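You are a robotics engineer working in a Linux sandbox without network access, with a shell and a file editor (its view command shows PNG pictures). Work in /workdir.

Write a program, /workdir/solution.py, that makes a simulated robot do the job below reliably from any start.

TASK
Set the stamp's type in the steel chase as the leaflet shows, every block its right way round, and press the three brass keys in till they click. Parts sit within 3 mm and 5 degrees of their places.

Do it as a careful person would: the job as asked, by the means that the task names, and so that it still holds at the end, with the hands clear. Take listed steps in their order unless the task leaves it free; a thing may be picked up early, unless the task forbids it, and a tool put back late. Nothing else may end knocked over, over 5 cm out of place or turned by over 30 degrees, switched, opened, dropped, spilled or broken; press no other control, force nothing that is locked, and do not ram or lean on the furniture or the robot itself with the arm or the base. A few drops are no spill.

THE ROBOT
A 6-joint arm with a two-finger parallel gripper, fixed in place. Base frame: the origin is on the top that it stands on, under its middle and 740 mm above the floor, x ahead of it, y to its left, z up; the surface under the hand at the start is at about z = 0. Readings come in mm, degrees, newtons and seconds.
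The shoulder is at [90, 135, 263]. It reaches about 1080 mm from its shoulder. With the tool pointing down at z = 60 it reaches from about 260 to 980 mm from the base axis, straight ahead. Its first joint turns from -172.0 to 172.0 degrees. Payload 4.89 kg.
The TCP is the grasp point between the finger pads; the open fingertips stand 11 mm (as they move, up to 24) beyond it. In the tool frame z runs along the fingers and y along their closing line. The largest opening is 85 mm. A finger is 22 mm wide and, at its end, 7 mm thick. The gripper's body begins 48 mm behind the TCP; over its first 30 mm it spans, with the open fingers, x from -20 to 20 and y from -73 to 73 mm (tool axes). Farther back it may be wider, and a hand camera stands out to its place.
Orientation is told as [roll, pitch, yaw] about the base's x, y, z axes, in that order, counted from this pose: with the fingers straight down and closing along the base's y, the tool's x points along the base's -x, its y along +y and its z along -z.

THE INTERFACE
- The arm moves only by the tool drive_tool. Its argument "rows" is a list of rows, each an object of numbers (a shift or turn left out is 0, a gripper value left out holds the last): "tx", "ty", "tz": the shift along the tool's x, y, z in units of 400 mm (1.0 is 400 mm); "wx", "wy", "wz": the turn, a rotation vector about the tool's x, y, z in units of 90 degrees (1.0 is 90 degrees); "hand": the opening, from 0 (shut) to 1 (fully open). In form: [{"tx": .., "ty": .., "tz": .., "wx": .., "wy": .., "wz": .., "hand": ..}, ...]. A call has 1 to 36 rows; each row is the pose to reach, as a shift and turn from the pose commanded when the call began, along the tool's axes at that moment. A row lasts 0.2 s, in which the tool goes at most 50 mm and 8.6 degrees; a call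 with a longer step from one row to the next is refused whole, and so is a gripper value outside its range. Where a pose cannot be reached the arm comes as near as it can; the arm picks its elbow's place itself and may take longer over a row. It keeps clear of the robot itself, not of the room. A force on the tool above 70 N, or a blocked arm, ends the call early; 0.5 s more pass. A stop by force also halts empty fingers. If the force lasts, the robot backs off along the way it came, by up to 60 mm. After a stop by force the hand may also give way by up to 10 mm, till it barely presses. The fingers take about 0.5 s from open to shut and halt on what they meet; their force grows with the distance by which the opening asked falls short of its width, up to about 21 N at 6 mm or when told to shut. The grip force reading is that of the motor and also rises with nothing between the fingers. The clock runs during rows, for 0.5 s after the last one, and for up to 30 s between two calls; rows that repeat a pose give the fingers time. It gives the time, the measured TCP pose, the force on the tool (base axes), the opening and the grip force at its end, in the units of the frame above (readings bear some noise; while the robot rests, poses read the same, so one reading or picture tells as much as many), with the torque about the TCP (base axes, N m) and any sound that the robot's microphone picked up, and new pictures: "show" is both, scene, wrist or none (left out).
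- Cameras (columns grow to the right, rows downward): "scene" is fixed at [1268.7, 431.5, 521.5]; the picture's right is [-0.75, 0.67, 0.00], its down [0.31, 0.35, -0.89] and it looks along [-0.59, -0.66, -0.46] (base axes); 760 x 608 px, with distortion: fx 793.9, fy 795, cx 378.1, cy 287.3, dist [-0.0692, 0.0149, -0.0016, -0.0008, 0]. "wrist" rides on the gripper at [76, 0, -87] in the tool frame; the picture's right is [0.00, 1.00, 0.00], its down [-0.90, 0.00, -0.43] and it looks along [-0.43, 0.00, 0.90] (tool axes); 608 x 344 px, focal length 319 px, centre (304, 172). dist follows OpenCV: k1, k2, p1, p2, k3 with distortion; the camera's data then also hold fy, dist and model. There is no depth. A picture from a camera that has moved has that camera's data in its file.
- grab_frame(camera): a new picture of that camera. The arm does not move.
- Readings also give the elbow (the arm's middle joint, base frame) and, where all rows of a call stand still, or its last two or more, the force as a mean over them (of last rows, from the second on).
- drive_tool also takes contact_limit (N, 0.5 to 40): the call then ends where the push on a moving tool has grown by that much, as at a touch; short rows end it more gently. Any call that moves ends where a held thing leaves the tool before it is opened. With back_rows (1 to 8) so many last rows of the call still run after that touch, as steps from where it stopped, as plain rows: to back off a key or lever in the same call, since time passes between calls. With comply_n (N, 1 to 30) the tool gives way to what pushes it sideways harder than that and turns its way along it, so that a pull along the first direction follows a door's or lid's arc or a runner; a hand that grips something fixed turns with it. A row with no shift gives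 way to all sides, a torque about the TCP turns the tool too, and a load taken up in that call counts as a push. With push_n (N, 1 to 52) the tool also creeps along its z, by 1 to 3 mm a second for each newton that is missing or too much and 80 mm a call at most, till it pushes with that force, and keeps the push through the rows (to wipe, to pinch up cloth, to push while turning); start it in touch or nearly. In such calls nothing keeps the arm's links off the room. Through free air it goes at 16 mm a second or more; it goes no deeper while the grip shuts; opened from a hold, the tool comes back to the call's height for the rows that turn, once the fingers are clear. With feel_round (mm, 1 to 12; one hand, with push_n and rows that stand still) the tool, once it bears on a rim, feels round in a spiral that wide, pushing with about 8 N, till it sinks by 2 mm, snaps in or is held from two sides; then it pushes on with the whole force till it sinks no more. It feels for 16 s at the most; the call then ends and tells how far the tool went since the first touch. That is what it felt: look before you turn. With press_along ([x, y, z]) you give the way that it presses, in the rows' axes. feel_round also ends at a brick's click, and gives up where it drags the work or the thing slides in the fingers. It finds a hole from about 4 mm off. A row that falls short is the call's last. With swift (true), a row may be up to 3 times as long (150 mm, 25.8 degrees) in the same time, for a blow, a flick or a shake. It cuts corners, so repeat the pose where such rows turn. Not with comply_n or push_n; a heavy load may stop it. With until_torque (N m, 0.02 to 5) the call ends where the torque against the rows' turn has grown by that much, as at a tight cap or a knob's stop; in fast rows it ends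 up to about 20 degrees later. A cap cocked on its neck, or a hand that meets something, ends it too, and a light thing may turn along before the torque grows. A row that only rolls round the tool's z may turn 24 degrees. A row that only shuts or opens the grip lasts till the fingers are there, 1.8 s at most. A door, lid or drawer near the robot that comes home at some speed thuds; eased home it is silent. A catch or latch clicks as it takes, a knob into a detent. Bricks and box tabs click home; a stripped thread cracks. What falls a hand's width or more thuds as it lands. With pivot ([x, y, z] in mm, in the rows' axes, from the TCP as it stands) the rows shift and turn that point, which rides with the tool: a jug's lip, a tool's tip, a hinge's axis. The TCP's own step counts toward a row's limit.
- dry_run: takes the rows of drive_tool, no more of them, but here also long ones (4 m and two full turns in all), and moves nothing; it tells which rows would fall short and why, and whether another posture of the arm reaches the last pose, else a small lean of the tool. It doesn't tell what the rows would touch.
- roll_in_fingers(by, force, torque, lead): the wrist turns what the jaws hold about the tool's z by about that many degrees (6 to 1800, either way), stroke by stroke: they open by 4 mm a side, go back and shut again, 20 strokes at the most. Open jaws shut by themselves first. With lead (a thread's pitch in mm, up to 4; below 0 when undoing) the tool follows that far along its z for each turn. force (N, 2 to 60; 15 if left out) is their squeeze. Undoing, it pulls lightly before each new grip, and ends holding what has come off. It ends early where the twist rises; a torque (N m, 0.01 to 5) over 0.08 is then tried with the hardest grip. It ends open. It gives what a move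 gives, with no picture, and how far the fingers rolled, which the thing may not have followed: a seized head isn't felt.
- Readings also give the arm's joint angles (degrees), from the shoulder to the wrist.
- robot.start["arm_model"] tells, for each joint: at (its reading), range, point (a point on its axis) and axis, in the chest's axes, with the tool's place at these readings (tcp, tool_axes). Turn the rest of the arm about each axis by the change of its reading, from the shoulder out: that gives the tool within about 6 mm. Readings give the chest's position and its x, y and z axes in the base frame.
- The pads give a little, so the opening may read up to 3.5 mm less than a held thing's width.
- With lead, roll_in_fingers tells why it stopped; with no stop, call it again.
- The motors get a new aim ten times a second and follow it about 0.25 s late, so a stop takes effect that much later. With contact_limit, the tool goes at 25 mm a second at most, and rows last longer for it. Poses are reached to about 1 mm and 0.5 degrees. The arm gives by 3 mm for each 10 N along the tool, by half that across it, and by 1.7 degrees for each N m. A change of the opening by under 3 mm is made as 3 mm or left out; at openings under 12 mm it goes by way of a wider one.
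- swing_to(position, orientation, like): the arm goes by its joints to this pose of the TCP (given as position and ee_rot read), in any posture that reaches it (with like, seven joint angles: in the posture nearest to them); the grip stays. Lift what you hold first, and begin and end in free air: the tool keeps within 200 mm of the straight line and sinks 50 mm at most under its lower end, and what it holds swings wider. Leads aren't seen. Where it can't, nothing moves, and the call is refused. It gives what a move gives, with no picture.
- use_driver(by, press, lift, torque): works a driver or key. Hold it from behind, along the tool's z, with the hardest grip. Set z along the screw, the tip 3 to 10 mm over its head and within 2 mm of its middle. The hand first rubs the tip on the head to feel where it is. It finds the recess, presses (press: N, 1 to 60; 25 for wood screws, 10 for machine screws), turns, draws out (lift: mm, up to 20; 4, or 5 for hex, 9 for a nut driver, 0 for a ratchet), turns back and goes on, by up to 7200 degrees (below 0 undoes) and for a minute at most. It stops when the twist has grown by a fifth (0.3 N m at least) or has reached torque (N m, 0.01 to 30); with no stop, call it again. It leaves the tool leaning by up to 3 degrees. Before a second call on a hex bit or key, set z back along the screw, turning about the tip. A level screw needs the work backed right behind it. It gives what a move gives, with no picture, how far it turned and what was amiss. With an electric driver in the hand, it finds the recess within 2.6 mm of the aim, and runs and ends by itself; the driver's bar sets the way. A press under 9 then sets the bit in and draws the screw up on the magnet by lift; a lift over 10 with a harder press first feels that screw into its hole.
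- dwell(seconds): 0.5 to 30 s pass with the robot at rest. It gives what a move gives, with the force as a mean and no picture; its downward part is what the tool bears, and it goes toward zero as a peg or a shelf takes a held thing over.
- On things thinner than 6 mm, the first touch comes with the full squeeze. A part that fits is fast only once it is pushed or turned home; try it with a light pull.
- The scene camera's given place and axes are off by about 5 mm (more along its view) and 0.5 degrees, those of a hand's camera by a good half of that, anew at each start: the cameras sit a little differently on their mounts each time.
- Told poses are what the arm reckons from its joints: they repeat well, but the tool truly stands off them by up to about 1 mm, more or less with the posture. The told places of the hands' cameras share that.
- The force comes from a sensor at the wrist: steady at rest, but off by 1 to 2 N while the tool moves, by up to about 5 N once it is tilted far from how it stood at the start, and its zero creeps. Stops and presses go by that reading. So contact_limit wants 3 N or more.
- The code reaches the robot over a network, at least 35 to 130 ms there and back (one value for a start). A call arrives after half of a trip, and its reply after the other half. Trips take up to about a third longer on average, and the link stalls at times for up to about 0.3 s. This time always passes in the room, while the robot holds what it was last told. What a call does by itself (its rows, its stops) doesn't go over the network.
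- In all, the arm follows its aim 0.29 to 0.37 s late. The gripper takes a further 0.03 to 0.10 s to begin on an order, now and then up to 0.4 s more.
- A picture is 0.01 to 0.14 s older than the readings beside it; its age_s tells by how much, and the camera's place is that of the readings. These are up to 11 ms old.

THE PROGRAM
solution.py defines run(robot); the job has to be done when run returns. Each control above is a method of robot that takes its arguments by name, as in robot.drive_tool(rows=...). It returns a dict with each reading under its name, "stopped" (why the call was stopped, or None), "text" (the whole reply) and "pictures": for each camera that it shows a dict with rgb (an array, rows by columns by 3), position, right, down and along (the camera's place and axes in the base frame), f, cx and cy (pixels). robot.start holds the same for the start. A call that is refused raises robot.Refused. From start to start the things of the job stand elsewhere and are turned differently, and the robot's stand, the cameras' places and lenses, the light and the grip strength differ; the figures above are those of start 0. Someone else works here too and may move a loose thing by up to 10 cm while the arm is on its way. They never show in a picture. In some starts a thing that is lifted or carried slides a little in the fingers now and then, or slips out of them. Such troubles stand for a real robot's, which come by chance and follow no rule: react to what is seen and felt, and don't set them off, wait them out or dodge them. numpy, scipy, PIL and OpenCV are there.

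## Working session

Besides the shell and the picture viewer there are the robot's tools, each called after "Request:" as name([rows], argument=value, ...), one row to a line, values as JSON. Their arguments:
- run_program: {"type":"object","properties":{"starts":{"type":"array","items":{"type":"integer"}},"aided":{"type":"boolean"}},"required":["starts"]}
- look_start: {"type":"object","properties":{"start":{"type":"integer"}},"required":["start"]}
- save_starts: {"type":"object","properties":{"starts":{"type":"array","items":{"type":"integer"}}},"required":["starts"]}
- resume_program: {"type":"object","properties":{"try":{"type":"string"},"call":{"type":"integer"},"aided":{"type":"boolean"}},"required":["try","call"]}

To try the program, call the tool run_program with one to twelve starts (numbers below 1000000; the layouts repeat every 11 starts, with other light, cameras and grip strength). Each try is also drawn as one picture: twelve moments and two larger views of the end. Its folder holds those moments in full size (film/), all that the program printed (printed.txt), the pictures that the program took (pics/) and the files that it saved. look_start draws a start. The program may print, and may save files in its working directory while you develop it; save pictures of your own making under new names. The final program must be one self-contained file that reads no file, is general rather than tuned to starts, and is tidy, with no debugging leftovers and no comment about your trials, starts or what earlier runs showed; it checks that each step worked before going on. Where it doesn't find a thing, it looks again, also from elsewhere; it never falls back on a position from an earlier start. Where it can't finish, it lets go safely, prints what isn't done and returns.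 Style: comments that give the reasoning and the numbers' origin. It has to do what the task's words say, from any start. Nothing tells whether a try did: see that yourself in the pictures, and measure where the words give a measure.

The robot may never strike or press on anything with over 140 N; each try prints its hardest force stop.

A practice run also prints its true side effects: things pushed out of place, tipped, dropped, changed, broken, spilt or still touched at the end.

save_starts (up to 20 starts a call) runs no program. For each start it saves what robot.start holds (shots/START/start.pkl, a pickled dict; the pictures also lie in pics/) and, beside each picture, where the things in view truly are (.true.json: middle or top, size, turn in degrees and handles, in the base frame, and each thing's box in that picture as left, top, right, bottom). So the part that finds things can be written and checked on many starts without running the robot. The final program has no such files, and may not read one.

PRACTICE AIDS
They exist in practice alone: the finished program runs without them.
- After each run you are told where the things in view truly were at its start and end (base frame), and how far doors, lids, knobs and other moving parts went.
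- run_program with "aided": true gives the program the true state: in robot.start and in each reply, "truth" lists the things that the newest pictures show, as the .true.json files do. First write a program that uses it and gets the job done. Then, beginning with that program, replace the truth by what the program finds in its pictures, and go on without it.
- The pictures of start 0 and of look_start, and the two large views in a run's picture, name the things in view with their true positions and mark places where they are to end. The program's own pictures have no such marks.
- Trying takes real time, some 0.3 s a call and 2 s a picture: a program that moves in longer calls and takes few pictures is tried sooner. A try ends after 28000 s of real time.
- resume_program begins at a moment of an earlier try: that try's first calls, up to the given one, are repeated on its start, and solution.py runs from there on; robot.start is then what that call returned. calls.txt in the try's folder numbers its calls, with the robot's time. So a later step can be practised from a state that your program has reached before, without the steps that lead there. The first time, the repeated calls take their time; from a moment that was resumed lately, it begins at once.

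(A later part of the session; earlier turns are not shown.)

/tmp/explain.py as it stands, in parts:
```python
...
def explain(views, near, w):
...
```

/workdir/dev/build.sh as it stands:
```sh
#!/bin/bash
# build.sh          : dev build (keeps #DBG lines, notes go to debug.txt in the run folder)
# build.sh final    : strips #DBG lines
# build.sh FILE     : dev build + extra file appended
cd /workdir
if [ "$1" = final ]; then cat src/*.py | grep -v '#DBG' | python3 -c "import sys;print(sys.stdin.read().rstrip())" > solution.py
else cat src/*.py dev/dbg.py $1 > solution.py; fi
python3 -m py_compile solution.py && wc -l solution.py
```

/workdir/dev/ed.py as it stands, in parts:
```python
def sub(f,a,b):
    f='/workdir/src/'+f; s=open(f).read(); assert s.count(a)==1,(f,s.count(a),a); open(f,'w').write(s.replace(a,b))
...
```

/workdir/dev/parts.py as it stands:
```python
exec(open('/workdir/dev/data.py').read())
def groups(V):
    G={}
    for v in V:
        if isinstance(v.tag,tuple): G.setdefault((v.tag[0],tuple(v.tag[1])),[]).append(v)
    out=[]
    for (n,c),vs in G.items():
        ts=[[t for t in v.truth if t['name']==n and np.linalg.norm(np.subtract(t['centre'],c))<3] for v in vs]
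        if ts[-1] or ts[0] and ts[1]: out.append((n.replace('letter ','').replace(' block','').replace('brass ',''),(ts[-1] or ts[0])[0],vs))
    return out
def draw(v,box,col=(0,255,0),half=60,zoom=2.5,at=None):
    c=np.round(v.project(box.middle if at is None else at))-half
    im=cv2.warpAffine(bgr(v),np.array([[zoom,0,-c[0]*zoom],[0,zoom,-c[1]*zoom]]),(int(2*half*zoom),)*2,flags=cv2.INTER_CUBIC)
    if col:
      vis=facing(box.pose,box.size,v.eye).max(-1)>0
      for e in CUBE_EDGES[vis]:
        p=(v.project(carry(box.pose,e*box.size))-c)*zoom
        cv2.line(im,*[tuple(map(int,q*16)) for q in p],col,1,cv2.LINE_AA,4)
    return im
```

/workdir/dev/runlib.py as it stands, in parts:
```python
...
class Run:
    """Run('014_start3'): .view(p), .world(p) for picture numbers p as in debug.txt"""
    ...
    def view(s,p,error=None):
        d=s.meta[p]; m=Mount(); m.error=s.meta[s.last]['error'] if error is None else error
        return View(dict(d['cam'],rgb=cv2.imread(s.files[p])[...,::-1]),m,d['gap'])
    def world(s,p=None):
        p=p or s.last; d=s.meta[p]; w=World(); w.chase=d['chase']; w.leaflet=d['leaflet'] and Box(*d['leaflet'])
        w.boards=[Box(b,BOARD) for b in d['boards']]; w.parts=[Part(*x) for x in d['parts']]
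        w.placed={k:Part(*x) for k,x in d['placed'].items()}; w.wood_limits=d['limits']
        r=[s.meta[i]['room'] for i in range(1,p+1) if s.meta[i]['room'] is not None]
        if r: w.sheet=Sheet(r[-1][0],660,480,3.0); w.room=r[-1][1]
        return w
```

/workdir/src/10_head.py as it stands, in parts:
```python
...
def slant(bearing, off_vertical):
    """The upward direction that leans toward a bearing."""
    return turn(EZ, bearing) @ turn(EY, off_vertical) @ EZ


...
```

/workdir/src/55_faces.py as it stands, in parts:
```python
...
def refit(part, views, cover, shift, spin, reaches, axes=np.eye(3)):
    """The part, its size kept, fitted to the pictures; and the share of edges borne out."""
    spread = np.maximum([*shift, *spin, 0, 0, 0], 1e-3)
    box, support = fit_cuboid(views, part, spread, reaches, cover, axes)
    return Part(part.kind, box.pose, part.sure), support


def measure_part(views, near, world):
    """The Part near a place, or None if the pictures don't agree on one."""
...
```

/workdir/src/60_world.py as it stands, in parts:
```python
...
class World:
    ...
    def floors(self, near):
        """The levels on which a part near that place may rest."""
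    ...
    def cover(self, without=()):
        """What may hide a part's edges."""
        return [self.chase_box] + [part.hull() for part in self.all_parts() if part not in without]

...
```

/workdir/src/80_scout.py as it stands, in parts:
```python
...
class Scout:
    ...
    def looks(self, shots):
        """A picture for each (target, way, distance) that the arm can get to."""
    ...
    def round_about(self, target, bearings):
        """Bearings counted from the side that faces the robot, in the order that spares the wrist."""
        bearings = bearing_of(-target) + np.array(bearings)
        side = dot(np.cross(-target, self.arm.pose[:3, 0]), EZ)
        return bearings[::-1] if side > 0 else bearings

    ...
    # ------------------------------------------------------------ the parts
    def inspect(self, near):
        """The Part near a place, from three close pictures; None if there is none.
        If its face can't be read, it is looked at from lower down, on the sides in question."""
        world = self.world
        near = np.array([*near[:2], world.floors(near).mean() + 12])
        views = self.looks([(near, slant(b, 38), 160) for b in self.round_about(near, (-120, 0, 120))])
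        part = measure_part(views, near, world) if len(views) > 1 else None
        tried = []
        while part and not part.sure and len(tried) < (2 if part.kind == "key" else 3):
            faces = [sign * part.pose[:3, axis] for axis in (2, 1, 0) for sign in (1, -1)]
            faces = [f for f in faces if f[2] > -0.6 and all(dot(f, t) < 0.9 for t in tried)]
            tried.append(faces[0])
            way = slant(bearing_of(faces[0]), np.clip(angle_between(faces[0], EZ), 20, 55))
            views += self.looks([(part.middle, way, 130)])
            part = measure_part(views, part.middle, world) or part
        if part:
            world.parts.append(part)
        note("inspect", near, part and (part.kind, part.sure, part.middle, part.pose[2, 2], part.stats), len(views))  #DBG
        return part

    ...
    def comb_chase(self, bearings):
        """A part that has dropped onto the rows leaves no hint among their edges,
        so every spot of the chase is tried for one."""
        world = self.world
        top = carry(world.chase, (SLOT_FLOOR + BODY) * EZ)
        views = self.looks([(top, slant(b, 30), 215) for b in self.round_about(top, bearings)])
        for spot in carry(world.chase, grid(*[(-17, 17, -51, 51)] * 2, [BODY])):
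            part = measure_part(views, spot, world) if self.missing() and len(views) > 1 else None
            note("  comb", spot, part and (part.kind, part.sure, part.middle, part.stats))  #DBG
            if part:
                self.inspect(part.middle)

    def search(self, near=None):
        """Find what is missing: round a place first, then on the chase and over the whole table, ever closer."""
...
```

```bash
cd /workdir && cat src/60_world.py src/75_plan.py
```

```text
# ---------------------------------------------------------------- what is in the way
# The robot's own foot plate and the post on it, measured on pictures.
ROBOT_STAND = (Box(frame((10, -43, 85)), (286, 350, 42)), Box(frame((-89, -172, 600)), (100, 100, 1000)))
ROBOT_BODY = ROBOT_STAND + (Box(frame(SHOULDER * (1, 1, 0.65)), (150, 150, 340)),)     # with the arm's base
CLUTTER_HEIGHT = 60.0       # taken for all that is not bare wood: a cloth, a tray, the unseen
LINK_RADIUS = 62.0          # of the joint housings, with a margin
PARTS_LAYER = 34.0          # a part on a board; the hand travels above this, as parts get moved unseen
TALLEST = 300.0             # the leaflet's top stands at 268; above this the air is free


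def hand_spheres(gap, load=None):
    """The hand as spheres (x, y, z, radius) in the tool frame, measured on scene pictures.
    The fingers are given to size, the rest with 5 mm to spare."""
    inner, tip = gap / 2, fingertip(gap)
    finger = np.concatenate([
        grid(np.linspace(-11, 11, 7), (inner, inner + 3.5, inner + 7), (tip, tip - 4), (0,)),
        grid((-11, 11), (inner, inner + 7), tip - np.array([9, 14, 20, 28, 36]), (0,)),
        grid((-8, 0, 8), (inner + 13,), tip - np.array([7, 14, 22, 30]), (0,)),
        [(0, inner + 20, tip - 52, 20), (0, inner, tip - 58, 24), (0, 40 + 0.2 * gap, -48, 21),
         (0, 52 + 0.08 * gap, -72, 21)]])
    camera = [(x, y, z, 6) for x, z in ((64, -98), (75, -116), (98, -101), (88, -80)) for y in (-14, 14)]
    body = [(81, 0, -98, 20), (52, 0, -117, 14), (-43, 0, -103, 23), (0, 0, -75, 28), (0, 0, -110, 46),
            (0, 0, -145, 44), (0, 0, -180, 50), (0, 0, -215, 48)]
    held = np.zeros((0, 4)) if load is None else np.c_[load.corners(), np.zeros(8)]
    return np.concatenate([finger, finger * (1, -1, 1, 1), camera, body, held,
                           grid((-55, -31), (-18, 18), (-122, -84), (6,))])


def from_segment(points, a, b):
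    share = np.clip(dot(points - a, b - a) / dot(b - a, b - a), 0, 1)
    return np.linalg.norm(points - a - share[..., None] * (b - a), axis=-1)


def from_column(points):
    """Distance from the arm's base column; its 84 mm take in what the robot keeps off by itself."""
    return from_segment(points, SHOULDER * (1, 1, 0), SHOULDER + 30 * EZ) - 84


class World:
    """The things on the table, as far as they are known."""

    def __init__(self):
        self.chase = None       # pose
        self.leaflet = None     # Box
        self.boards = []        # Boxes
        self.parts = []         # the loose Parts
        self.placed = {}        # (row, index in the row) -> Part in the chase
        self.sheet = None       # raster of the table, with the signed distance to clutter
        self.room = None
        self.wood_limits = None
        self.spoilt = []        # tool poses that gave trouble, not to be planned again

    @property
    def table(self):
        return 0.0 if self.chase is None else self.chase[2, 3]

    @property
    def chase_box(self):
        return Box(self.chase @ frame((0, 0, CHASE[2] / 2)), CHASE)

    def wooden(self, rgb):
        """Wood and brass: warmer than steel and paper, but not as red as a mark or a print."""
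        return (warmth(rgb) > self.wood_limits[0]) & (redness(rgb) < self.wood_limits[1])

    def seat(self, place):
        """The pose in the chase for a place (row, index); the key comes last, in the middle of its play."""
        row, index = place
        kinds = ROWS[row] + ("key",)
        size = size_of(kinds[index])
        x = SLOT_X[1] - sum(WIDTH[kind] for kind in kinds[:index]) - size[0] / 2 - KEY_PLAY * (kinds[index] == "key")
        return self.chase @ frame((x, SLOT_Y[row], SLOT_FLOOR + size[2] / 2))

    def move_chase(self, pose):
        for part in self.placed.values():
            part.pose = pose @ inverse(self.chase) @ part.pose
        self.chase = pose

    def floors(self, near):
        """The levels on which a part near that place may rest."""
        levels = [] if any(board.covers(near, -25) for board in self.boards) else [0.0]
        if len(self.boards) < 2 or any(board.covers(near, 25) for board in self.boards):
            levels.append(BOARD[2])
        if self.chase_box.covers(near, 15):
            levels += [SLOT_FLOOR, CHASE[2], SLOT_FLOOR + BODY + RELIEF]
        return self.table + np.array(levels)

    def cover(self, without=()):
        """What may hide a part's edges."""
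        return [self.chase_box] + [part.hull() for part in self.all_parts() if part not in without]

    def furniture(self):
        return [*ROBOT_STAND] + ([self.leaflet] if self.leaflet else [])

    def all_parts(self):
        return self.parts + list(self.placed.values())

    def distance(self, points, without=(), layer=0.0):
        """From points to the nearest thing, or to a layer on the table.
        Till the table is mapped, all low air counts as full."""
        height = points[..., 2] - self.table
        if self.room is None:
            return height - TALLEST
        beside = sample(self.room, self.sheet.pixels(points))
        nearest = np.minimum(height - layer, np.maximum(beside, height - CLUTTER_HEIGHT))
        low, high = points.reshape(-1, 3).min(0) - 70, points.reshape(-1, 3).max(0) + 70
        for box in self.furniture() + self.boards + self.cover(without):
            corners = box.corners()
            if np.all(corners.max(0) > low) and np.all(corners.min(0) < high):
                nearest = np.minimum(nearest, box.distance(points))
        return nearest

    def clearance(self, poses, gap, without=(), load=None, layer=0.0):
        """Least distance from arm, hand and `load` (a Box in the tool frame) to anything,
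        for each of a stack of tool poses.  `gap` may list several openings."""
        spheres = np.concatenate([hand_spheres(each, load) for each in np.atleast_1d(gap)])
        elbow, cuff, knuckle, centre = arm_at(joints_for(poses))[1]
        links = np.stack([cuff + share * (elbow - cuff) for share in (1, 0.75, 0.5, 0.3, 0.15, 0)]
                         + [(cuff + knuckle) / 2, knuckle, (knuckle + centre) / 2, centre], 1)
        hand = carry(poses, spheres[:, :3])
        room = np.concatenate([self.distance(hand, without, layer), links[..., 2] - self.table - CLUTTER_HEIGHT / 2], 1)
        for box in self.furniture():
            room[:, len(spheres):] = np.minimum(room[:, len(spheres):], box.distance(links))
        # The arm's own base column, and its upper arm, which runs beside the forearm.
        points, side = np.concatenate([hand, links], 1), (knuckle - cuff)[:, None]
        upper = from_segment(points, SHOULDER + side, elbow[:, None] + side) - LINK_RADIUS
        upper[:, len(spheres):len(spheres) + 6] = np.inf        # the forearm's own points
        own = np.minimum(from_column(points), upper)
        return (np.minimum(room, own) - np.r_[spheres[:, 3], [LINK_RADIUS] * links.shape[1]]).min(1)

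    def raised(self, pose, gap, load=None):
        """The pose, lifted till hand and load are 16 mm above the parts."""
        spheres = hand_spheres(gap, load)
        lowest = np.min(carry(pose, spheres[:, :3])[:, 2] - spheres[:, 3])
        return frame((0, 0, max(0.0, self.table + PARTS_LAYER + 16 - lowest))) @ pose

    def route(self, start, goal, gap, load=None):
        """Rows from start to goal.  They run by the joints, so that none passes its range;
        on the way the hand is lifted, and if need be led aside, by as little as keeps it clear."""
        first, last = joints_for(start), joints_for(goal)
        ends = self.clearance(np.stack([start, goal]), gap, load=load, layer=PARTS_LAYER).min()
        detours = grid((0, 10, -10), (0, 2, 4, 7, 11, 16, 22, 30, 40), (0, 15))
        detours = detours[np.argsort(np.abs(detours) @ (1.5, 1, 1), kind="stable")]
        for margin, (swing, lift, stretch) in itertools.product((15.0, 4.0), detours):
            # Unfolding the elbow while the shoulder goes forward by half of it moves the hand straight out.
            aside = np.array([swing, stretch / 2 - lift, -stretch, -stretch / 2 - lift, 0, 0])
            stops = np.array([first, first + aside, last + aside, last])
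            if np.any(stops[1:3] < JOINT_LOW - 4) or np.any(stops[1:3] > JOINT_HIGH + 2):
                continue
            path = joint_path(stops, 0.3)
            # Close to its two ends the path can be no clearer than they are.
            away = np.minimum(*[np.linalg.norm(path[:, :3, 3] - end[:3, 3], axis=1) for end in (start, goal)])
            need = np.minimum(margin, ends - 2.5 + np.maximum(0.25 * away - 10, 0))
            if np.all(self.clearance(path, gap, load=load, layer=PARTS_LAYER) >= need):
                return list(joint_path(stops, 1.0))
        raise Trouble("no clear way for the arm")

    def viewpoint(self, target, way, distance, start):
        """A tool pose that shows the target from about the direction `way` and that far off.
        The tool stays upright and turns little where it can; it leans where reach or room demand."""
        leans = [np.eye(3)] + [turn(turn(EZ, side) @ EY, lean) for lean in (12, 25, 38, 50)
                               for side in range(0, 360, 30)]
        axes = (np.array(leans)[:, None] @ turn(EZ, np.arange(0, 360, 15)) @ DOWN).reshape(-1, 1, 3, 3)
        # Where in the picture (tangents right and down; the fingers begin at 0.14 down), and how far.
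        spots = grid((-0.4, -0.2, 0, 0.2, 0.4), (-0.28, -0.1, 0.02), (1, 1.2, 1.5, 2))
        rays = unit(np.c_[spots[:, :2], np.ones(len(spots))]) * distance * spots[:, 2:]
        places = target - (axes @ carry(CAMERA, rays)[..., None])[..., 0]
        poses = frame(places, axes).reshape(-1, 4, 4)
        spots = np.tile(spots, (len(axes), 1))
        eyes = (poses @ CAMERA)[:, :3, 3]
        cost = (angle_between(eyes - target, way) + 0.2 * angle_between(poses[:, :3, 2], -EZ)
                + 45 * (spots[:, 2] - 1) + 40 * (spots[:, 0] ** 2 + spots[:, 1] ** 2)
                + 0.06 * np.abs(joints_for(poses)[:, 5] - joints_for(start)[5]))
        order = np.argsort(cost + 1e6 * ~reachable(poses))[:6000]
        tall = [box for box in self.furniture() + [ROBOT_BODY[-1]] if box.distance(target) > 0]
        for batch in np.array_split(order, 60):
            good = reachable(poses[batch]) & (self.clearance(poses[batch], FULL_OPEN, layer=PARTS_LAYER) > 12)
            for i in batch[good]:
                if not hidden_by(tall, eyes[i], target):
                    return poses[i]
        raise Trouble("no place to look from")


# ---------------------------------------------------------------- planning grasps
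PAD_HALF = 11.0         # half a finger's width
STAND_OFF = 45.0        # from here, back along the fingers, the camera has the part in full view
MARGIN = 1.3            # poses are reached to about 1 mm
PLAYS = (10.0, 5.0)     # by how much the fingers open wider than the part: roomy, then tight


class Move:
    """A way to take a part: the tool's pose, the part's width between the fingers, and their
    opening before and after.  `held` is the part's pose in the tool once they have shut,
    and `goal` the tool's pose for putting it down, if it is not to go into the chase."""

    def __init__(self, part, tool, width, opening, held, goal=None):
        self.part, self.tool, self.width, self.opening = part, tool, width, opening
        self.held, self.goal = held, goal


def room_at(world, part, tools, width, opening, stand_off=STAND_OFF):
    """Clearance for each tool pose: shut, open, and on the ways in and out."""
    stops = [(tools, opening), (tools, width)]
    stops += [(tools @ frame((0, 0, -back * stand_off)), opening) for back in (0.27, 0.55, 1)]
    stops += [(frame((0, 0, up)) @ tools, opening) for up in (12, 25, 50)]
    room = np.full(len(tools), np.inf)
    for spoilt in world.spoilt:
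        step = inverse(spoilt) @ tools
        same_way = np.trace(step[:, :3, :3], axis1=1, axis2=2) > 1 + 2 * np.cos(np.radians(13))
        room[same_way & (np.linalg.norm(step[:, :3, 3], axis=1) < 20)] = -1
    for poses, gap in stops:
        room[~reachable(poses)] = -1
        live = room > 0
        if live.any():
            room[live] = np.minimum(room[live], world.clearance(poses[live], gap, [part]))
    return room


def setting_move(world, part, place):
    """The grasp that sets an upright part: from above, across its length, so that the fingers
    come down beside the slot.  They hold its top 7.5 mm, since the slot takes 11 of its 21,
    and stay 1.5 mm behind the side that is to meet its neighbour."""
    if not (part.upright and part.sure):
        return None
    spots = grid(part.size[0] / 2 - PAD_HALF - np.array([1.5, 4.5]), [0],
                 [part.size[2] / 2 - 7.5 + fingertip(LENGTH)])
    grips = frame(spots[:, None], turn(EZ, (0, 180)) @ DOWN).reshape(-1, 4, 4)
    grips = grips[room_at(world, part, world.seat(place) @ grips, LENGTH, LENGTH + 6, 25) > 0.5]
    options = []
    for play, half_turn in itertools.product(PLAYS, (0, 180) if part.kind in ALIKE_TURNED else (0,)):
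        turned = Part(part.kind, part.pose @ frame(axes=turn(EZ, half_turn)), True)
        tools = turned.pose @ grips
        for grip, room, strain in zip(grips, room_at(world, part, tools, LENGTH, LENGTH + play), posture_cost(tools)):
            wrist = joints_for(np.stack([turned.pose, world.seat(place)]) @ grip)[:, 5]
            if room > MARGIN:
                cost = strain - min(room, 4) - 0.4 * play - 0.3 * grip[0, 3] + 0.003 * np.ptp(wrist)
                move = Move(part, turned.pose @ grip, LENGTH, LENGTH + play, inverse(grip))
                options.append((cost, turned.pose, move))
    if not options:
        return None
    _, part.pose, move = min(options, key=lambda option: option[0])
    return move


def lean_cost(tools):
    """Leaning far brings the hand's body close to the table."""
    return (angle_between(tools[:, :3, 2], -EZ) / 32) ** 4


def posture_cost(tools):
    """At the grasp and on the way in, a nearly straight elbow leaves no reach to spare;
    and with the forearm's end near the base, rows fall short as the robot keeps off itself."""
    cost = lean_cost(tools)
    for poses in (tools, tools @ frame((0, 0, -STAND_OFF))):
        joints = joints_for(poses)
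        cuff = arm_at(joints)[1][1]
        spare = np.minimum(from_column(cuff), ROBOT_STAND[0].distance(cuff)) - LINK_RADIUS
        cost = cost + 0.5 * np.maximum(25 - joints[:, 2], 0) + 0.6 * np.maximum(25 - spare, 0)
    return cost


def all_grasps(world, part, skew, tilt, play):
    """Every grasp across an axis of the part that the surroundings allow, at all leans and with
    the pads anywhere on it, as (Move, cost).  The closing line is off that axis by `skew` sideways
    and `tilt` upward: the pads then twist the part square, or hold it by two corners.
    Either the axis or the closing line has to be about level."""
    found, slopes = [], np.abs(part.pose[2, :3])
    for axis, sign in itertools.product(np.flatnonzero(slopes < 0.85), (1, -1)):
        twist = turn(EZ, skew) @ turn(unit(np.cross(part.pose[:3, axis], EZ)), tilt)
        square = Part(part.kind, frame(part.middle, twist @ part.pose[:3, :3]), True)
        if slopes[axis] > slopes.min() + 0.15 and abs(square.pose[2, axis]) > 0.15:
            continue
        hull = square.hull()
        y, width = sign * hull.pose[:3, axis], hull.size[axis]
        opening = np.ptp(part.hull().corners() @ y) + play
        z = turn(y, np.arange(-60, 61, 5)) @ unit(y * y[2] - EZ)
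        axes = np.stack([np.cross(y, z), np.broadcast_to(y, z.shape), z], -1)
        tips = grid(np.arange(-14, 15, 2), [0], np.arange(-9, 6, 1.5))
        tools = (frame(hull.middle, axes)[:, None] @ frame(tips - fingertip(width) * EZ)).reshape(-1, 4, 4)
        # The part's side as points 2 mm apart: how much of it do the pads cover, and how evenly?
        side = carry(hull.pose, grid(*[[0] if i == axis else np.arange(1 - n / 2, n / 2, 2)
                                       for i, n in enumerate(hull.size)]))
        local = carry(inverse(tools), side)
        under = (np.abs(local[..., 0]) < PAD_HALF) & (local[..., 2] < fingertip(width))
        area = 4.0 * under.sum(1)
        off_middle = np.abs(dot(local[..., 0], under)) / np.maximum(under.sum(1), 1)
        keep = (area > (150 if skew or tilt else 60)) & reachable(tools)
        tools, room = tools[keep], room_at(world, part, tools[keep], width, opening)
        cost = (2500 / area[keep] + off_middle[keep] + 12 / np.clip(room, 1, 4) + 15 * (axis == 2)
                + posture_cost(tools))
        found += [(Move(part, tool, width, opening, inverse(tool) @ square.pose), c)
                  for tool, c in zip(tools[room > MARGIN], cost[room > MARGIN])]
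    return found


def free_spots(world, part, count=5):
    """Places on the bare table to put a part down: roomy, near, and at a handy reach."""
    points = world.sheet.points[::6, ::6].reshape(-1, 3)
    room = world.room[::6, ::6].ravel()
    for box in world.furniture() + world.boards + world.cover([part]):
        room = np.minimum(room, box.distance(points + 5 * EZ))
    cost = (0.3 * np.linalg.norm(points - part.middle, axis=1) + 0.2 * np.linalg.norm(points - world.chase[:3, 3], axis=1)
            + 0.5 * np.abs(np.linalg.norm(points, axis=1) - 620) + 3 * np.maximum(120 - room, 0))
    points, spots = points[room > 45][np.argsort(cost[room > 45])], []
    while len(points) and len(spots) < count:
        spots.append(points[0])
        points = points[np.linalg.norm(points - points[0], axis=1) > 70]
    return spots


# Grasps as (skew, tilt), the squarest first.
ASKEW = sorted(itertools.product((0, 12, -12, 24, -24, 38, -38), (0, 14, -14, 26, -26, 40, -40)),
               key=lambda angles: np.hypot(angles[0], 1.3 * angles[1]))


def staging_move(world, part, place=None):
    """A move that puts the part on a free spot, as nearly face up as one grasp can turn it.
    Taken with the hand leaning one way and put down leaning the other, it makes a quarter turn.
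    With `place`, it is to stand so that it can be set there next."""
    spots, hull = free_spots(world, part), Part(part.kind, np.eye(4), True).hull()
    for (skew, tilt), play in itertools.product(ASKEW, PLAYS):
        grasps, options = all_grasps(world, part, skew, tilt, play), []
        if not grasps:
            continue
        grips = inverse(np.array([move.held for move, _ in grasps]))
        widths, costs = np.array([(move.width, cost) for move, cost in grasps]).T
        for axes in FACE_TURNS:
            turns_left = angle_between(axes[:, 2], EZ) / 90
            rest = frame(-(hull.corners() @ axes[2]).min() * EZ, axes)
            down = rest @ grips
            for width in np.unique(widths):
                spheres = hand_spheres(width)
                room = np.min(carry(down, spheres[:, :3])[..., 2] - spheres[:, 3], axis=1)
                cost = 100 * turns_left + costs + 12 / np.clip(room, 1, 4) + lean_cost(down)
                good = np.flatnonzero((widths == width) & (room > MARGIN) & (np.abs(down[:, 2, 1]) < 0.05))
                options += [(cost[i], i, rest) for i in good[np.argsort(cost[good])][:60:6]]
        for (_, i, rest), spot in itertools.product(sorted(options, key=lambda option: option[0]), spots):
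            move, goals = grasps[i][0], frame(spot, turn(EZ, np.arange(0, 360, 15))) @ rest
            room = room_at(world, part, goals @ grips[i], move.width, move.opening, 25)
            order = np.argsort(np.abs(joints_for(goals @ grips[i]) - joints_for(move.tool)) @ (0, 1, 1, 1, 1, 0.5))
            for goal in goals[order][room[order] > MARGIN][:4]:
                if place is None or goal[2, 2] < 0.9 or can_be_set(world, part, goal, place):
                    note("stage", part.kind, "skew", skew, tilt, "up", part.pose[2, 2], goal[2, 2], goal[:3, 3])  #DBG
                    move.goal = goal @ grips[i]
                    return move
    return None


def can_be_set(world, part, pose, place):
    """Whether the part, if it stood at that pose, could be set in its place."""
    before = part.pose, part.sure
    part.pose, part.sure = pose, True
    move = setting_move(world, part, place)
    part.pose, part.sure = before
    return move is not None
```

```bash
cd /workdir && cat /tmp/explain.py; cat dev/runlib.py; cat dev/mkresume.py; tail -30 runs/025_start2/debug.txt | cut -c1-220
```

```text
exec(open('/workdir/dev/runlib.py').read())
def explain(views, near, w):
    floors, cover = w.floors(near), w.cover()
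    for s, box in search_cuboid(views, near, floors, cover)[:4]:
        box,s0 = fit_cuboid(views, box, [3, 3, 3, 6, 6, 6, 3, 3, 3], (3, 2, 1.5, 1.5), cover)
        flat = rest_on(box, floors)
        part, merit = read_part(views, flat or box, cover)
        tilt = 0 if flat else 5
        part, support = refit(part, views, cover, (2, 2, 1), (tilt, tilt, 5), (2, 1.5, 1.5))
        least = min(refit(part, [view], cover, (0.3,) * 3, (0.3,) * 3, (1.5,))[1] for view in views if view.shows(view.project(part.middle)) or view is views[-1])
        print('   s %.1f s0 %.2f'%(s,s0),box.middle,(flat or box).size,'flat' if flat else 'lean',part.kind,part.sure,'support %.2f least %.2f merit %.2f'%(support,least,merit),is_plain(views,part,w),'near %.1f'%min([o.distance(part.middle) for o in cover[1:]]+[99]))
exec(open('/workdir/dev/parts.py').read())
np.set_printoptions(suppress=True,precision=1,linewidth=200)
class Run:
    """Run('014_start3'): .view(p), .world(p) for picture numbers p as in debug.txt"""
    def __init__(s,name):
        s.dir='/workdir/runs/'+name; s.meta={}
        with open(s.dir+'/meta.pkl','rb') as f:
            while True:
                try: d=pickle.load(f)
                except EOFError: break
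                s.meta[d['p']]=d
        s.files=sorted(glob.glob(s.dir+'/pics/*_wrist.png'),key=lambda f:int(f.split('/')[-1].split('_')[0])); s.last=max(s.meta); s.files=[None]*(s.last+1-len(s.files))+s.files
    def view(s,p,error=None):
        d=s.meta[p]; m=Mount(); m.error=s.meta[s.last]['error'] if error is None else error
        return View(dict(d['cam'],rgb=cv2.imread(s.files[p])[...,::-1]),m,d['gap'])
    def world(s,p=None):
        p=p or s.last; d=s.meta[p]; w=World(); w.chase=d['chase']; w.leaflet=d['leaflet'] and Box(*d['leaflet'])
        w.boards=[Box(b,BOARD) for b in d['boards']]; w.parts=[Part(*x) for x in d['parts']]
        w.placed={k:Part(*x) for k,x in d['placed'].items()}; w.wood_limits=d['limits']
        r=[s.meta[i]['room'] for i in range(1,p+1) if s.meta[i]['room'] is not None]
        if r: w.sheet=Sheet(r[-1][0],660,480,3.0); w.room=r[-1][1]
        return w
# mkresume.py RUN PICTURE [extra.py] -> dev/resume_gen.py (+ builds): go on from a snapshot of RUN's world, as after a trouble
import sys,pickle,base64,zlib,os
exec(open('/workdir/dev/runlib.py').read())
r=Run(sys.argv[1]); p=int(sys.argv[2]); d=dict(r.meta[p]); w=r.world(p)
d['room']=(w.sheet.pose,w.room.astype(np.float16)); d['truth']=None
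blob=base64.b64encode(zlib.compress(pickle.dumps(d))).decode()
open('/workdir/dev/resume_gen.py','w').write('''

import base64, zlib
def _work(self, scene):
    d = _pickle.loads(zlib.decompress(base64.b64decode("%s")))
    w = self.world; w.chase = d["chase"]; w.leaflet = Box(*d["leaflet"]); w.boards = [Box(b, BOARD) for b in d["boards"]]
    w.parts = [Part(*x) for x in d["parts"]]; w.placed = {k: Part(*x) for k, x in d["placed"].items()}; w.wood_limits = d["limits"]
    w.sheet = Sheet(d["room"][0], 660, 480, 3.0); w.room = d["room"][1].astype(np.float32); self.scout.mount.error = d["error"]
    self.last_seen = self.arm.pose[:3, 3]
    self.recover()
    for row, kinds in enumerate(ROWS):
        for index, kind in enumerate(kinds):
            if (row, index) not in w.placed: self.fill(kind, (row, index))
    for row in range(len(ROWS)):
        if (row, 4) not in w.placed: self.lock(row)
Setter.work = _work
def _run(robot):
    setter = Setter(robot)
    try: setter.work(None)
    except (Trouble, robot.Refused) as t: print("Stopped", t)
    setter.stand_clear(); print(setter.undone())
''' % blob + (open(sys.argv[3]).read() if sys.argv[3:] else ''))
os.system('/workdir/dev/build.sh /workdir/dev/resume_gen.py')
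c317 p182 1502s inspect [ 132.9 -467.7   16.1] None 3
c320 p185 1513s inspect [ 554.  -900.8   16.1] None 3
c323 p188 1520s inspect [ 696.9 -892.    11.6] None 3
c326 p191 1530s inspect [ 400.2 -476.8   16.1] None 3
c329 p194 1539s inspect [ 262.6 -337.2   16.1] None 3
c333 p198 1548s   comb [ 447.3 -597.4   20.6] None
c333 p198 1551s   comb [ 423.1 -621.2   20.6] None
c333 p198 1553s   comb [ 471.6 -573.5   20.6] None
c333 p198 1555s   comb [ 398.9 -645.1   20.6] None
c333 p198 1558s   comb [ 423.5 -573.1   20.6] None
c333 p198 1561s   comb [ 399.3 -597.    20.6] None
c333 p198 1564s   comb [ 447.7 -549.3   20.6] None
c333 p198 1566s   comb [ 375.  -620.8   20.6] None
c333 p198 1569s   comb [ 471.2 -621.6   20.6] None
c333 p198 1571s   comb [ 447.  -645.4   20.6] (key True [ 435.4 -640.    37.4] (0.78 0.75 0.66))
c336 p201 1587s inspect [ 435.4 -640.    26.1] None 3
c336 p201 1590s   comb [ 495.4 -597.7   20.6] None
c336 p201 1592s   comb [ 422.8 -669.3   20.6] None
c336 p201 1595s   comb [ 399.6 -548.9   20.6] None
c336 p201 1598s   comb [ 375.4 -572.8   20.6] None
c336 p201 1600s   comb [ 423.8 -525.    20.6] None
c336 p201 1603s   comb [ 351.2 -596.6   20.6] None
c356 p220 1646s inspect [ 551.1 -900.8   16.1] None 3
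c359 p223 1657s inspect [ 130.1 -467.7   16.1] None 3
c362 p226 1668s inspect [ 263.4 -605.9   16.1] None 3
c365 p229 1679s inspect [ 416.4 -764.    16.1] None 3
c369 p232 1691s inspect [ 685.1 -768.8   16.1] None 3
c372 p235 1701s inspect [ 704.  -879.3   11.6] None 3
c375 p238 1709s inspect [ 766.4 -865.6   11.6] None 3
c378 p241 1720s inspect [ 547.5 -634.9   16.1] None 3
```

```bash
cd /workdir && cat src/10_head.py src/20_arm.py
```

```text
"""Set the stamp's type in the steel chase and lock each row with its brass key.

The chase is found first and serves as the target on which the hand camera is
calibrated.  A survey then maps the table.  Every part is a small cuboid, so its
pose comes from fitting a cuboid's edges to close pictures from several sides.
A part that does not stand face up is turned over on a free patch of the table;
then it is taken from above, measured once more in the fingers, lowered into its
slot and slid up to its neighbour.  Lengths are in mm and angles in degrees.
"""
import contextlib
import functools
import itertools
import re

import cv2
import numpy as np
from scipy import ndimage
from scipy.spatial.transform import Rotation

# ---------------------------------------------------------------- the job
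# Chase frame: x points away from the red marks, y is "up" in the leaflet, and
# z = 0 is the underside.  A part is the right way round when its own axes
# (x its width, y up the glyph, z out of the face) lie along these.  The rows
# are the leaflet's steps 2 to 4, each read from the closed end (mirror writing).
ROWS = (("H", "A", "N", "D"), ("M", "A", "D", "E"), ("star", "moon", "heart", "tree"))

# Sizes measured on close pictures of the parts.
WIDTH = {"H": 21.0, "A": 22.0, "N": 20.0, "D": 19.0, "M": 25.0, "E": 16.0,
         "star": 23.0, "moon": 18.0, "heart": 21.0, "tree": 20.0, "key": 16.0}
LENGTH = 24.0                       # every part, across the slot
BODY, RELIEF = 21.0, 2.0            # a block's wood, and the glyph raised on it
KEY_BODY, KEY_RIBS = 21.7, 0.3
CHAMFER = 2.0                       # round every part's foot
RIB_PITCH = 3.6                     # five ribs across a key's top
CHASE = np.array([126.0, 138.0, 19.0])
SLOT_X, SLOT_WIDTH = (-49.5, 50.0), 25.0
SLOT_Y = (44.0, 0.0, -44.0)
SLOT_FLOOR = 8.0
KEY_PLAY = 0.75                     # half of what a full row leaves of its slot
MARK = np.array([[-60.2, 7.0], [-52.3, 0.0], [-60.2, -7.0]])    # red triangle of a slot
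BOARD = np.array([200.0, 200.0, 9.0])
LEAFLET = np.array([420.0, 297.0])  # an A3 card on a stand
LEAFLET_LEAN, LEAFLET_FOOT = 30.0, 6.0      # back from the vertical; its lower edge's height

EX, EY, EZ = np.eye(3)


class Trouble(Exception):
    """A step did not work; the caller looks again and tries anew, or gives up."""


# ---------------------------------------------------------------- geometry
def unit(v):
    return v / np.maximum(np.linalg.norm(v, axis=-1, keepdims=True), 1e-9)


def dot(a, b):
    return np.sum(a * b, axis=-1)


def turn(axis, degrees=1.0):
    """Rotation matrix (or a stack of them) for axis * degrees."""
    vector = np.asarray(axis, float) * np.asarray(degrees, float)[..., None]
    return Rotation.from_rotvec(vector, degrees=True).as_matrix()


def turn_vector(rotation):
    return Rotation.from_matrix(rotation).as_rotvec(degrees=True)


def angle_between(a, b):
    return np.degrees(np.arccos(np.clip(dot(unit(a), unit(b)), -1, 1)))


def frame(place=(0, 0, 0), axes=np.eye(3)):
    """4 x 4 pose (or a stack of them)."""
    place, axes = np.asarray(place, float), np.asarray(axes, float)
    pose = np.zeros(np.broadcast_shapes(place.shape[:-1], axes.shape[:-2]) + (4, 4))
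    pose[..., :3, :3], pose[..., :3, 3], pose[..., 3, 3] = axes, place, 1
    return pose


def flat_frame(x, y, z, yaw):
    return frame((x, y, z), turn(EZ, yaw))


def nudge(step):
    """Small motion from three shifts and a rotation vector."""
    return frame(step[:3], turn(step[3:6]))


def inverse(pose):
    return np.linalg.inv(pose)


def carry(pose, points):
    """Points given in the pose's frame, in the frame outside."""
    points = np.asarray(points, float)
    if pose.ndim == 2:
        return points @ pose[:3, :3].T + pose[:3, 3]
    return points @ np.swapaxes(pose[:, :3, :3], 1, 2) + pose[:, None, :3, 3]


def slant(bearing, off_vertical):
    """The upward direction that leans toward a bearing."""
    return turn(EZ, bearing) @ turn(EY, off_vertical) @ EZ


def bearing_of(vector):
    return np.degrees(np.arctan2(vector[1], vector[0]))


def yaw_of(pose):
    return bearing_of(pose[:3, 0])


def grid(*axes):
    return np.array(list(itertools.product(*axes)), float)


CORNERS = grid((-0.5, 0.5), (-0.5, 0.5), (-0.5, 0.5))


class Box:
    """A cuboid: the pose of its middle, and its size."""

    def __init__(self, pose, size):
        self.pose, self.size = pose, np.asarray(size, float)

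    @property
    def middle(self):
        return self.pose[:3, 3]

    def corners(self):
        return carry(self.pose, CORNERS * self.size)

    def distance(self, points):
        """Signed distance of points from the surface."""
        beyond = np.abs((points - self.middle) @ self.pose[:3, :3]) - self.size / 2
        return np.linalg.norm(np.maximum(beyond, 0), axis=-1) + np.minimum(beyond.max(-1), 0)

    def covers(self, points, margin=0.0):
        """Which points lie over or under a level box, grown by the margin."""
        return np.all(np.abs((points - self.middle) @ self.pose[:3, :2]) < self.size[:2] / 2 + margin, axis=-1)


# ---------------------------------------------------------------- the arm
# Link sizes and joint ranges are those of robot.start["arm_model"], the ranges
# with a margin, which also keeps the elbow and the wrist off their singular poses.
SHOULDER = np.array([60.0, 0.0, 263.0])
UPPER_ARM, FOREARM, SIDE_STEP, WRIST, TOOL = 425.0, 392.0, 134.0, 100.0, 242.1
JOINT_LOW = np.array([-165, -85, 11, -55, 22, -169])
JOINT_HIGH = np.array([165, 105, 161, 255, 158, 169])
DOWN = np.diag([-1.0, 1.0, -1.0])   # the tool's axes at ee_rot = 0
FULL_OPEN = 85.0
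ROW_SHIFT, ROW_TURN = 45.0, 8.0     # just under what one row may take
FELL_SHORT = "fell short"


def arm_plane(q1):
    """Outward and leftward directions of the plane in which the arm folds."""
    zero = np.zeros_like(q1)
    return (np.stack([np.cos(q1), np.sin(q1), zero], -1),
            np.stack([-np.sin(q1), np.cos(q1), zero], -1))


def joints_for(pose):
    """The six joint angles, elbow up, for a tool pose or a stack of them."""
    x, z = pose[..., :3, 0], pose[..., :3, 2]
    centre = pose[..., :3, 3] - TOOL * z - SHOULDER
    radius = np.maximum(np.hypot(centre[..., 0], centre[..., 1]), SIDE_STEP)
    q1 = np.arctan2(centre[..., 1], centre[..., 0]) - np.arcsin(SIDE_STEP / radius)
    out, left = arm_plane(q1)
    link = unit(np.cross(z, left))
    u, v = dot(centre - WRIST * link, out), (centre - WRIST * link)[..., 2]
    q3 = np.arccos(np.clip((u * u + v * v - UPPER_ARM ** 2 - FOREARM ** 2) / (2 * UPPER_ARM * FOREARM), -1, 1))
    q2 = np.arctan2(u, v) - np.arctan2(FOREARM * np.sin(q3), UPPER_ARM + FOREARM * np.cos(q3))
    q4 = q2 + q3 + np.arctan2(link[..., 2], dot(link, out))
    q5 = np.arccos(np.clip(dot(left, z), -1, 1))
    q6 = np.arctan2(dot(np.cross(-link, x), z), dot(-link, x))
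    return np.degrees(np.stack([q1, q2, q3, q4, q5, q6], -1))


def arm_at(joints):
    """Tool poses for a stack of joint angles, and the chain of points from elbow to wrist."""
    q = np.radians(joints).T[..., None]
    out, left = arm_plane(q[0, :, 0])
    elbow = SHOULDER + UPPER_ARM * (out * np.sin(q[1]) + EZ * np.cos(q[1]))
    cuff = elbow + FOREARM * (out * np.sin(q[1] + q[2]) + EZ * np.cos(q[1] + q[2]))
    link = out * np.cos(q[3] - q[1] - q[2]) + EZ * np.sin(q[3] - q[1] - q[2])
    knuckle = cuff + SIDE_STEP * left
    centre = knuckle + WRIST * link
    z = left * np.cos(q[4]) + np.cross(left, link) * np.sin(q[4])
    x = -link * np.cos(q[5]) - np.cross(z, link) * np.sin(q[5])
    return frame(centre + TOOL * z, np.stack([x, np.cross(z, x), z], -1)), (elbow, cuff, knuckle, centre)


def joint_path(stops, share):
    """Tool poses through a series of joint angles, spaced by `share` of a full row."""
    joints = np.concatenate([np.linspace(a, b, int(np.abs(b - a).max() / 0.5) + 2)
                             for a, b in zip(stops, stops[1:])])
    poses = arm_at(joints)[0]
    spin = np.linalg.norm(turn_vector(np.swapaxes(poses[:-1, :3, :3], 1, 2) @ poses[1:, :3, :3]), axis=1)
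    shift = np.linalg.norm(np.diff(poses[:, :3, 3], axis=0), axis=1)
    rows = np.r_[0, np.cumsum(np.maximum(shift / ROW_SHIFT, spin / ROW_TURN))]
    marks = np.linspace(0, rows[-1], int(rows[-1] / share) + 2)[1:]
    return arm_at(np.stack([np.interp(marks, rows, q) for q in joints.T], 1))[0]


def reachable(pose):
    joints = joints_for(pose)
    return np.all((joints > JOINT_LOW) & (joints < JOINT_HIGH), axis=-1)


def fingertip(gap):
    """How far the fingertips stand beyond the TCP: they swing on 57.5 mm links,
    which gives the stated 11 mm when open and 24 mm when nearly shut."""
    return np.sqrt(57.5 ** 2 - (gap / 2 - 5.5) ** 2) - 33.0


class Arm:
    """drive_tool in terms of base-frame poses."""

    def __init__(self, robot):
        self.robot = robot
        self.reply = robot.start
        self.aim = self.pose
        self.opening = self.gap
        self.sounds = []

    @property
    def pose(self):
        axes = Rotation.from_euler("xyz", self.reply["ee_rot"], degrees=True).as_matrix()
        return frame(self.reply["position"], axes @ DOWN)

    @property
    def gap(self):
        return self.reply["finger_gap"]

    @property
    def force(self):
        return np.array(self.reply.get("mean force", self.reply["ft_force"]), float)

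    def drive(self, poses, opening=None, show=None, **options):
        """Run through the poses, one row each; gives the reason of a stop, or None."""
        poses = list(poses)
        if opening is not None:
            self.opening = opening
        while poses:
            rows, start = [], inverse(self.aim)
            while poses and len(rows) < 36:
                step = start @ poses[0]
                spin = turn_vector(step[:3, :3])
                if np.linalg.norm(spin) > 160:      # a rotation vector wraps at 180
                    break
                self.aim = poses.pop(0)
                values = [*step[:3, 3] / 400, *spin / 90, np.clip(self.opening / FULL_OPEN, 0, 1)]
                rows.append(dict(zip(("tx", "ty", "tz", "wx", "wy", "wz", "hand"), map(float, values))))
            pictures = {"show": show} if show and not poses else {}
            self.reply = self.robot.drive_tool(rows=rows, **pictures, **options)
            self.sounds.append(str(self.reply.get("heard") or ""))
            # After a stop or a row that fell short, the arm's aim is where it stands.
            miss = inverse(self.aim) @ self.pose
            short = np.linalg.norm(miss[:3, 3]) > 4 or np.linalg.norm(turn_vector(miss[:3, :3])) > 2
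            if self.reply["stopped"] or short:
                self.aim = self.pose
                if "left the tool" in str(self.reply["stopped"]):
                    raise Trouble("the part slipped out")
                return self.reply["stopped"] or FELL_SHORT
        return None

    def line(self, goal, step=ROW_SHIFT, rest=0, **options):
        """Straight to the goal in rows of at most `step`, then `rest` rows standing still."""
        shift = goal[:3, 3] - self.aim[:3, 3]
        spin = turn_vector(goal[:3, :3] @ self.aim[:3, :3].T)
        count = int(max(np.linalg.norm(shift) / step, np.linalg.norm(spin) / ROW_TURN)) + 1
        part = np.minimum(np.arange(1, count + rest + 1) / count, 1)
        poses = frame(self.aim[:3, 3] + part[:, None] * shift, turn(spin, part) @ self.aim[:3, :3])
        return self.drive(poses, **options)

    def shift(self, by, **options):
        return self.line(frame(by) @ self.aim, **options)

    def grip(self, opening, **options):
        """Three rows cover the fingers' 0.5 s of travel and their late start."""
        return self.drive([self.aim] * 3, opening, **options)

    def settle(self, goal, **options):
        """Go by the measured rest of the way, which takes out the tracking error."""
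        self.aim = self.pose
        return self.line(goal, step=10, rest=2, **options)
```

```bash
cd /workdir && cat > /tmp/t1.py <<'EOF'
exec(open('/tmp/explain.py').read())
r=Run('025_start2')
print(r.last)
for comb,close in (((195,196,197,198),(199,200,201)),((108,109,110,111),(112,113,114))):
    w=r.world(comb[-1])
    V=[r.view(p) for p in comb]; C=[r.view(p) for p in close]
    part=measure_part(V,np.array([447,-645.4,20.6]),w); print(part and (part.kind,part.middle,part.stats))
    if not part: continue
    print('close, true height'); explain(C,part.middle,w)
    print('close+comb'); explain(C+V,part.middle,w)
    f,s=refit(part,C,w.cover(),(2,2,2),(4,4,4),(4,3,2,1.5)); print('refit',s,f.middle-part.middle)
EOF
python3 /tmp/t1.py
```

```text
241
('key', array([ 435.4, -640. ,   37.4]), (np.float64(0.7845505389191836), np.float64(0.747614213707734), np.float64(0.6554635674698696)))
close, true height
   s 4.3 s0 0.40 [ 416.1 -618.4   18.6] [18.7 26.2 21.4] flat D False support 0.47 least 0.32 merit -0.05 False near 7.7
   s 4.0 s0 0.42 [ 433.  -646.1   45.9] [23.  19.1 25.3] lean key False support 0.39 least 0.32 merit -0.22 True near 16.9
   s 4.0 s0 0.41 [ 435.8 -647.1   45.1] [23.  23.4 21.8] lean key False support 0.37 least 0.39 merit -0.43 True near 16.5
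   s 3.9 s0 0.48 [ 436.7 -644.7   44.9] [21.5 20.5 24.9] flat key False support 0.39 least 0.32 merit -0.47 True near 15.7
close+comb
   s 13.2 s0 0.52 [ 434.6 -640.    35.4] [16.9 24.  24.1] lean key True support 0.71 least 0.61 merit 0.50 True near 12.0
   s 10.5 s0 0.36 [ 414.8 -620.9   19. ] [19.4 27.5 21.4] flat D False support 0.30 least 0.12 merit -0.34 False near 9.0
   s 9.9 s0 0.44 [ 434.7 -641.3   34.5] [23.  23.3 22.2] lean key True support 0.37 least 0.29 merit -0.17 True near 10.3
   s 9.7 s0 0.46 [ 436.3 -640.3   31. ] [19.8 26.2 25. ] lean key False support 0.35 least 0.28 merit -0.66 True near 10.0
refit 0.751486734619023 [0.3 0.5 0.3]
('key', array([ 435.5, -640. ,   36.9]), (np.float64(0.7570608429011599), np.float64(0.7702073560976507), np.float64(0.5847580154962171)))
close, true height
   s 4.8 s0 0.42 [ 415.1 -620.5   19.7] [19.8 26.2 20.3] lean N False support 0.59 least 0.28 merit -0.05 False near 9.2
   s 4.7 s0 0.47 [ 433.3 -645.4   44.4] [24.  22.2 25.8] lean key False support 0.45 least 0.35 merit -0.33 True near 15.4
   s 4.7 s0 0.47 [ 432.4 -646.1   45.1] [24.6 19.9 22.7] lean key False support 0.43 least 0.35 merit -0.22 True near 15.8
   s 4.7 s0 0.49 [ 437.8 -640.5   34. ] [22.2 25.4 16.4] lean key False support 0.47 least 0.43 merit 0.05 True near 9.4
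close+comb
   s 11.5 s0 0.43 [ 436.3 -638.3   32.4] [16.1 24.9 23.8] lean key False support 0.42 least 0.16 merit 0.30 True near 8.5
   s 11.4 s0 0.42 [ 435.7 -641.    33.8] [22.  24.2 23.2] lean key True support 0.34 least 0.22 merit -0.19 True near 10.5
   s 11.2 s0 0.47 [ 435.3 -640.9   33.9] [22.2 23.4 23.5] lean key True support 0.35 least 0.23 merit -0.19 True near 10.8
   s 11.1 s0 0.39 [ 413.9 -620.5   20.1] [19.9 26.3 16.5] lean E False support 0.30 least 0.29 merit -0.09 False near 6.9
refit 0.7627019011495313 [0.2 0.3 0.5]
```

```bash
cd /workdir && python3 - <<'EOF'
exec(open('dev/ed.py').read())
import inspect
print(inspect.signature(sub))
EOF
cat dev/ed.py; cat dev/drop2.py; cat dev/dbg.py; grep -n "p5[0-9] \|p6[0-9] " runs/025_start2/debug.txt | cut -c1-200 | head -30
```

```text
(f, a, b)
def sub(f,a,b):
    f='/workdir/src/'+f; s=open(f).read(); assert s.count(a)==1,(f,s.count(a),a); open(f,'w').write(s.replace(a,b))
def between(f,a,b,new):
    """replace from the start of a up to (not including) b"""
    f='/workdir/src/'+f; s=open(f).read(); i=s.index(a); j=s.index(b,i) if b else len(s); open(f,'w').write(s[:i]+new+s[j:])


# ---- dev only: let parts go over the chase, to test the recovery
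_carry = Setter.carry_to
def _carry2(self, tool, show=None):
    if "rng" not in _S: _S["rng"] = np.random.default_rng(int(abs(self.world.chase[:2, 3].sum()) * 1000))
    rng = _S["rng"]
    if rng.random() < 0.72:
        spot = carry(self.world.chase, (rng.uniform(-55, 55), rng.uniform(-60, 60), 0))
        goal = frame((*(spot - tool[:3, 3])[:2], 0)) @ frame(tool[:3, 3], turn(EZ, rng.uniform(-25, 25) * (rng.random() < 0.7)) @ tool[:3, :3])
        if reachable(goal):
            self.scout.travel(self.world.raised(goal, self.move.width, self.load), 0, self.load)
            note("TEST DROP", self.move.part.kind, carry(inverse(self.world.chase), (self.arm.pose @ self.held)[:3, 3]))
            self.arm.line(frame(40 * slant(rng.uniform(0, 360), 90)) @ self.arm.aim, step=20, opening=40)
            self.arm.grip(0)
            raise Trouble("test drop")
    return _carry(self, tool, show)
Setter.carry_to = _carry2
_step = Setter.next_step
def _step2(self, kind, place):
    try: return _step(self, kind, place)
    except Trouble as t:
        if "not in sight" in str(t) or "be grasped" in str(t):
            _S["blind"] = _S.get("blind", 0) + 1
            if _S["blind"] > 1: raise _S["Refused"]("blind")
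        raise
Setter.next_step = _step2


import time as _time
np.set_printoptions(suppress=True, precision=1, linewidth=200)
_S = dict(calls=0, pics=0, reply=None, t0=_time.time())
def _f(a):
    if isinstance(a, (float, np.floating)): return "%.2f" % a
    if isinstance(a, (tuple, list)): return "(" + " ".join(map(_f, a)) + ")"
    return str(a)
def note(*args):
    with open("debug.txt", "a") as f:
        f.write("c%d p%d %ds " % (_S["calls"], _S["pics"], _time.time() - _S["t0"]) + " ".join(map(_f, args)) + "\n")
def truth_near(pose):
    T = (_S["reply"] or {}).get("truth") or []
    T = [t for t in T if "centre" in t and np.linalg.norm(np.array(t["centre"]) - pose[:3, 3]) < 15]
    return [(t["name"], carry(inverse(pose), t["centre"]), round((t["yaw"] - yaw_of(pose) + 180) % 360 - 180), t.get("tilt")) for t in T]
class _Spy:
    def __init__(self, robot): self.r = robot; self.start = robot.start; self.Refused = _S["Refused"] = robot.Refused
    def drive_tool(self, **k):
        r = self.r.drive_tool(**k); _S["calls"] += 1; _S["reply"] = r
        if k.get("show"):
            _S["pics"] += 1; _snap(r)
        if r.get("heard"): note("   heard", r["heard"])
        if r["stopped"] and k.get("contact_limit") != TOUCH: note("   STOP", r["stopped"][:150])
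        return r
_run = run
def run(robot):
    _run(_Spy(robot))


import pickle as _pickle
_init = Setter.__init__
def _init2(self, robot):
    _init(self, robot); _S["setter"] = self
Setter.__init__ = _init2
def _snap(r):
    s = _S["setter"]; w = s.world
    room = None if w.room is _S.get("room") else (w.sheet.pose, w.room)
    _S["room"] = w.room
    d = dict(p=_S["pics"], c=_S["calls"], gap=r["finger_gap"], cam={k: v for k, v in r["pictures"]["wrist"].items() if k != "rgb"},
             error=s.scout.mount.error, chase=w.chase, leaflet=w.leaflet and (w.leaflet.pose, w.leaflet.size),
             boards=[b.pose for b in w.boards], parts=[(p.kind, p.pose, p.sure) for p in w.parts],
             placed={k: (p.kind, p.pose, True) for k, p in w.placed.items()}, room=room, limits=w.wood_limits,
             held=s.held, kind=s.move and s.move.part.kind, truth=r.get("truth"))
    with open("meta.pkl", "ab") as f: _pickle.dump(d, f)
53:c164 p50 942s take key 0.90 [-0.6  0.2 -0.1] lean 40 16.00 26.00
54:c176 p53 960s inspect [ 492.5 -369.5   11.6] (key True [ 491.7 -369.3   10.7] 1.00 (0.72 0.81 0.56)) 3
55:c176 p53 960s staged key True
56:c177 p54 962s take key 0.86 [ 0.2 -0.  -0.1] lean 0 24.00 34.00
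57:c182 p54 967s TEST DROP key [-44.3  24.7  60.3]
58:c184 p54 968s TROUBLE key test drop
59:c187 p57 976s inspect [ 405.5 -620.8   26.1] None 3
60:c192 p62 986s inspect [ 270.5 -607.3   16.1] None 3
61:c195 p65 995s inspect [ 413.6 -761.1   16.1] None 3
62:c198 p68 1003s inspect [ 401.6 -478.2   16.1] None 3
```

```bash
cd /workdir && python3 - <<'EOF'
exec(open('dev/ed.py').read())
sub('80_scout.py','''    def inspect(self, near):
        """The Part near a place, from three close pictures; None if there is none.
        If its face can't be read, it is looked at from lower down, on the sides in question."""
        world = self.world
        near = np.array([*near[:2], world.floors(near).mean() + 12])
        views = self.looks([(near, slant(b, 38), 160) for b in self.round_about(near, (-120, 0, 120))])
        part = measure_part(views, near, world) if len(views) > 1 else None
        tried = []
''','''    def inspect(self, near, guess=None):
        """The Part near a place, from three close pictures; None if there is none.
        A `guess` from other pictures stands if these show no better one and bear it out.
        If its face can't be read, it is looked at from lower down, on the sides in question."""
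        world = self.world
        near = guess.middle if guess else np.array([*near[:2], world.floors(near).mean() + 12])
        views = self.looks([(near, slant(b, 38), 160) for b in self.round_about(near, (-120, 0, 120))])
        if len(views) < 2:
            return None
        part, tried = measure_part(views, near, world), []
        if guess and not part:
            guess, support = refit(guess, views, world.cover(), (2, 2, 2), (4, 4, 4), (4, 3, 2, 1.5))
            guess.stats = (support,)  #DBG
            part = guess if support > 0.6 else None
''')
sub('80_scout.py','''                self.inspect(part.middle)

    def search''','''                self.inspect(part.middle, part)

    def search''')
EOF
python3 dev/mkresume.py 025_start2 55 dev/drop2.py; sed -n 510,520p runs/025_start2/calls.txt | cut -c1-200
```

```text
2082 solution.py
510 1365.5 s drive_tool
511 1367.0 s drive_tool
512 1368.5 s drive_tool
513 1371.0 s drive_tool
514 1372.2 s drive_tool
515 1373.9 s drive_tool
516 1377.1 s drive_tool
517 1380.3 s drive_tool
518 1384.7 s drive_tool
519 1388.8 s drive_tool
520 1391.4 s drive_tool
```

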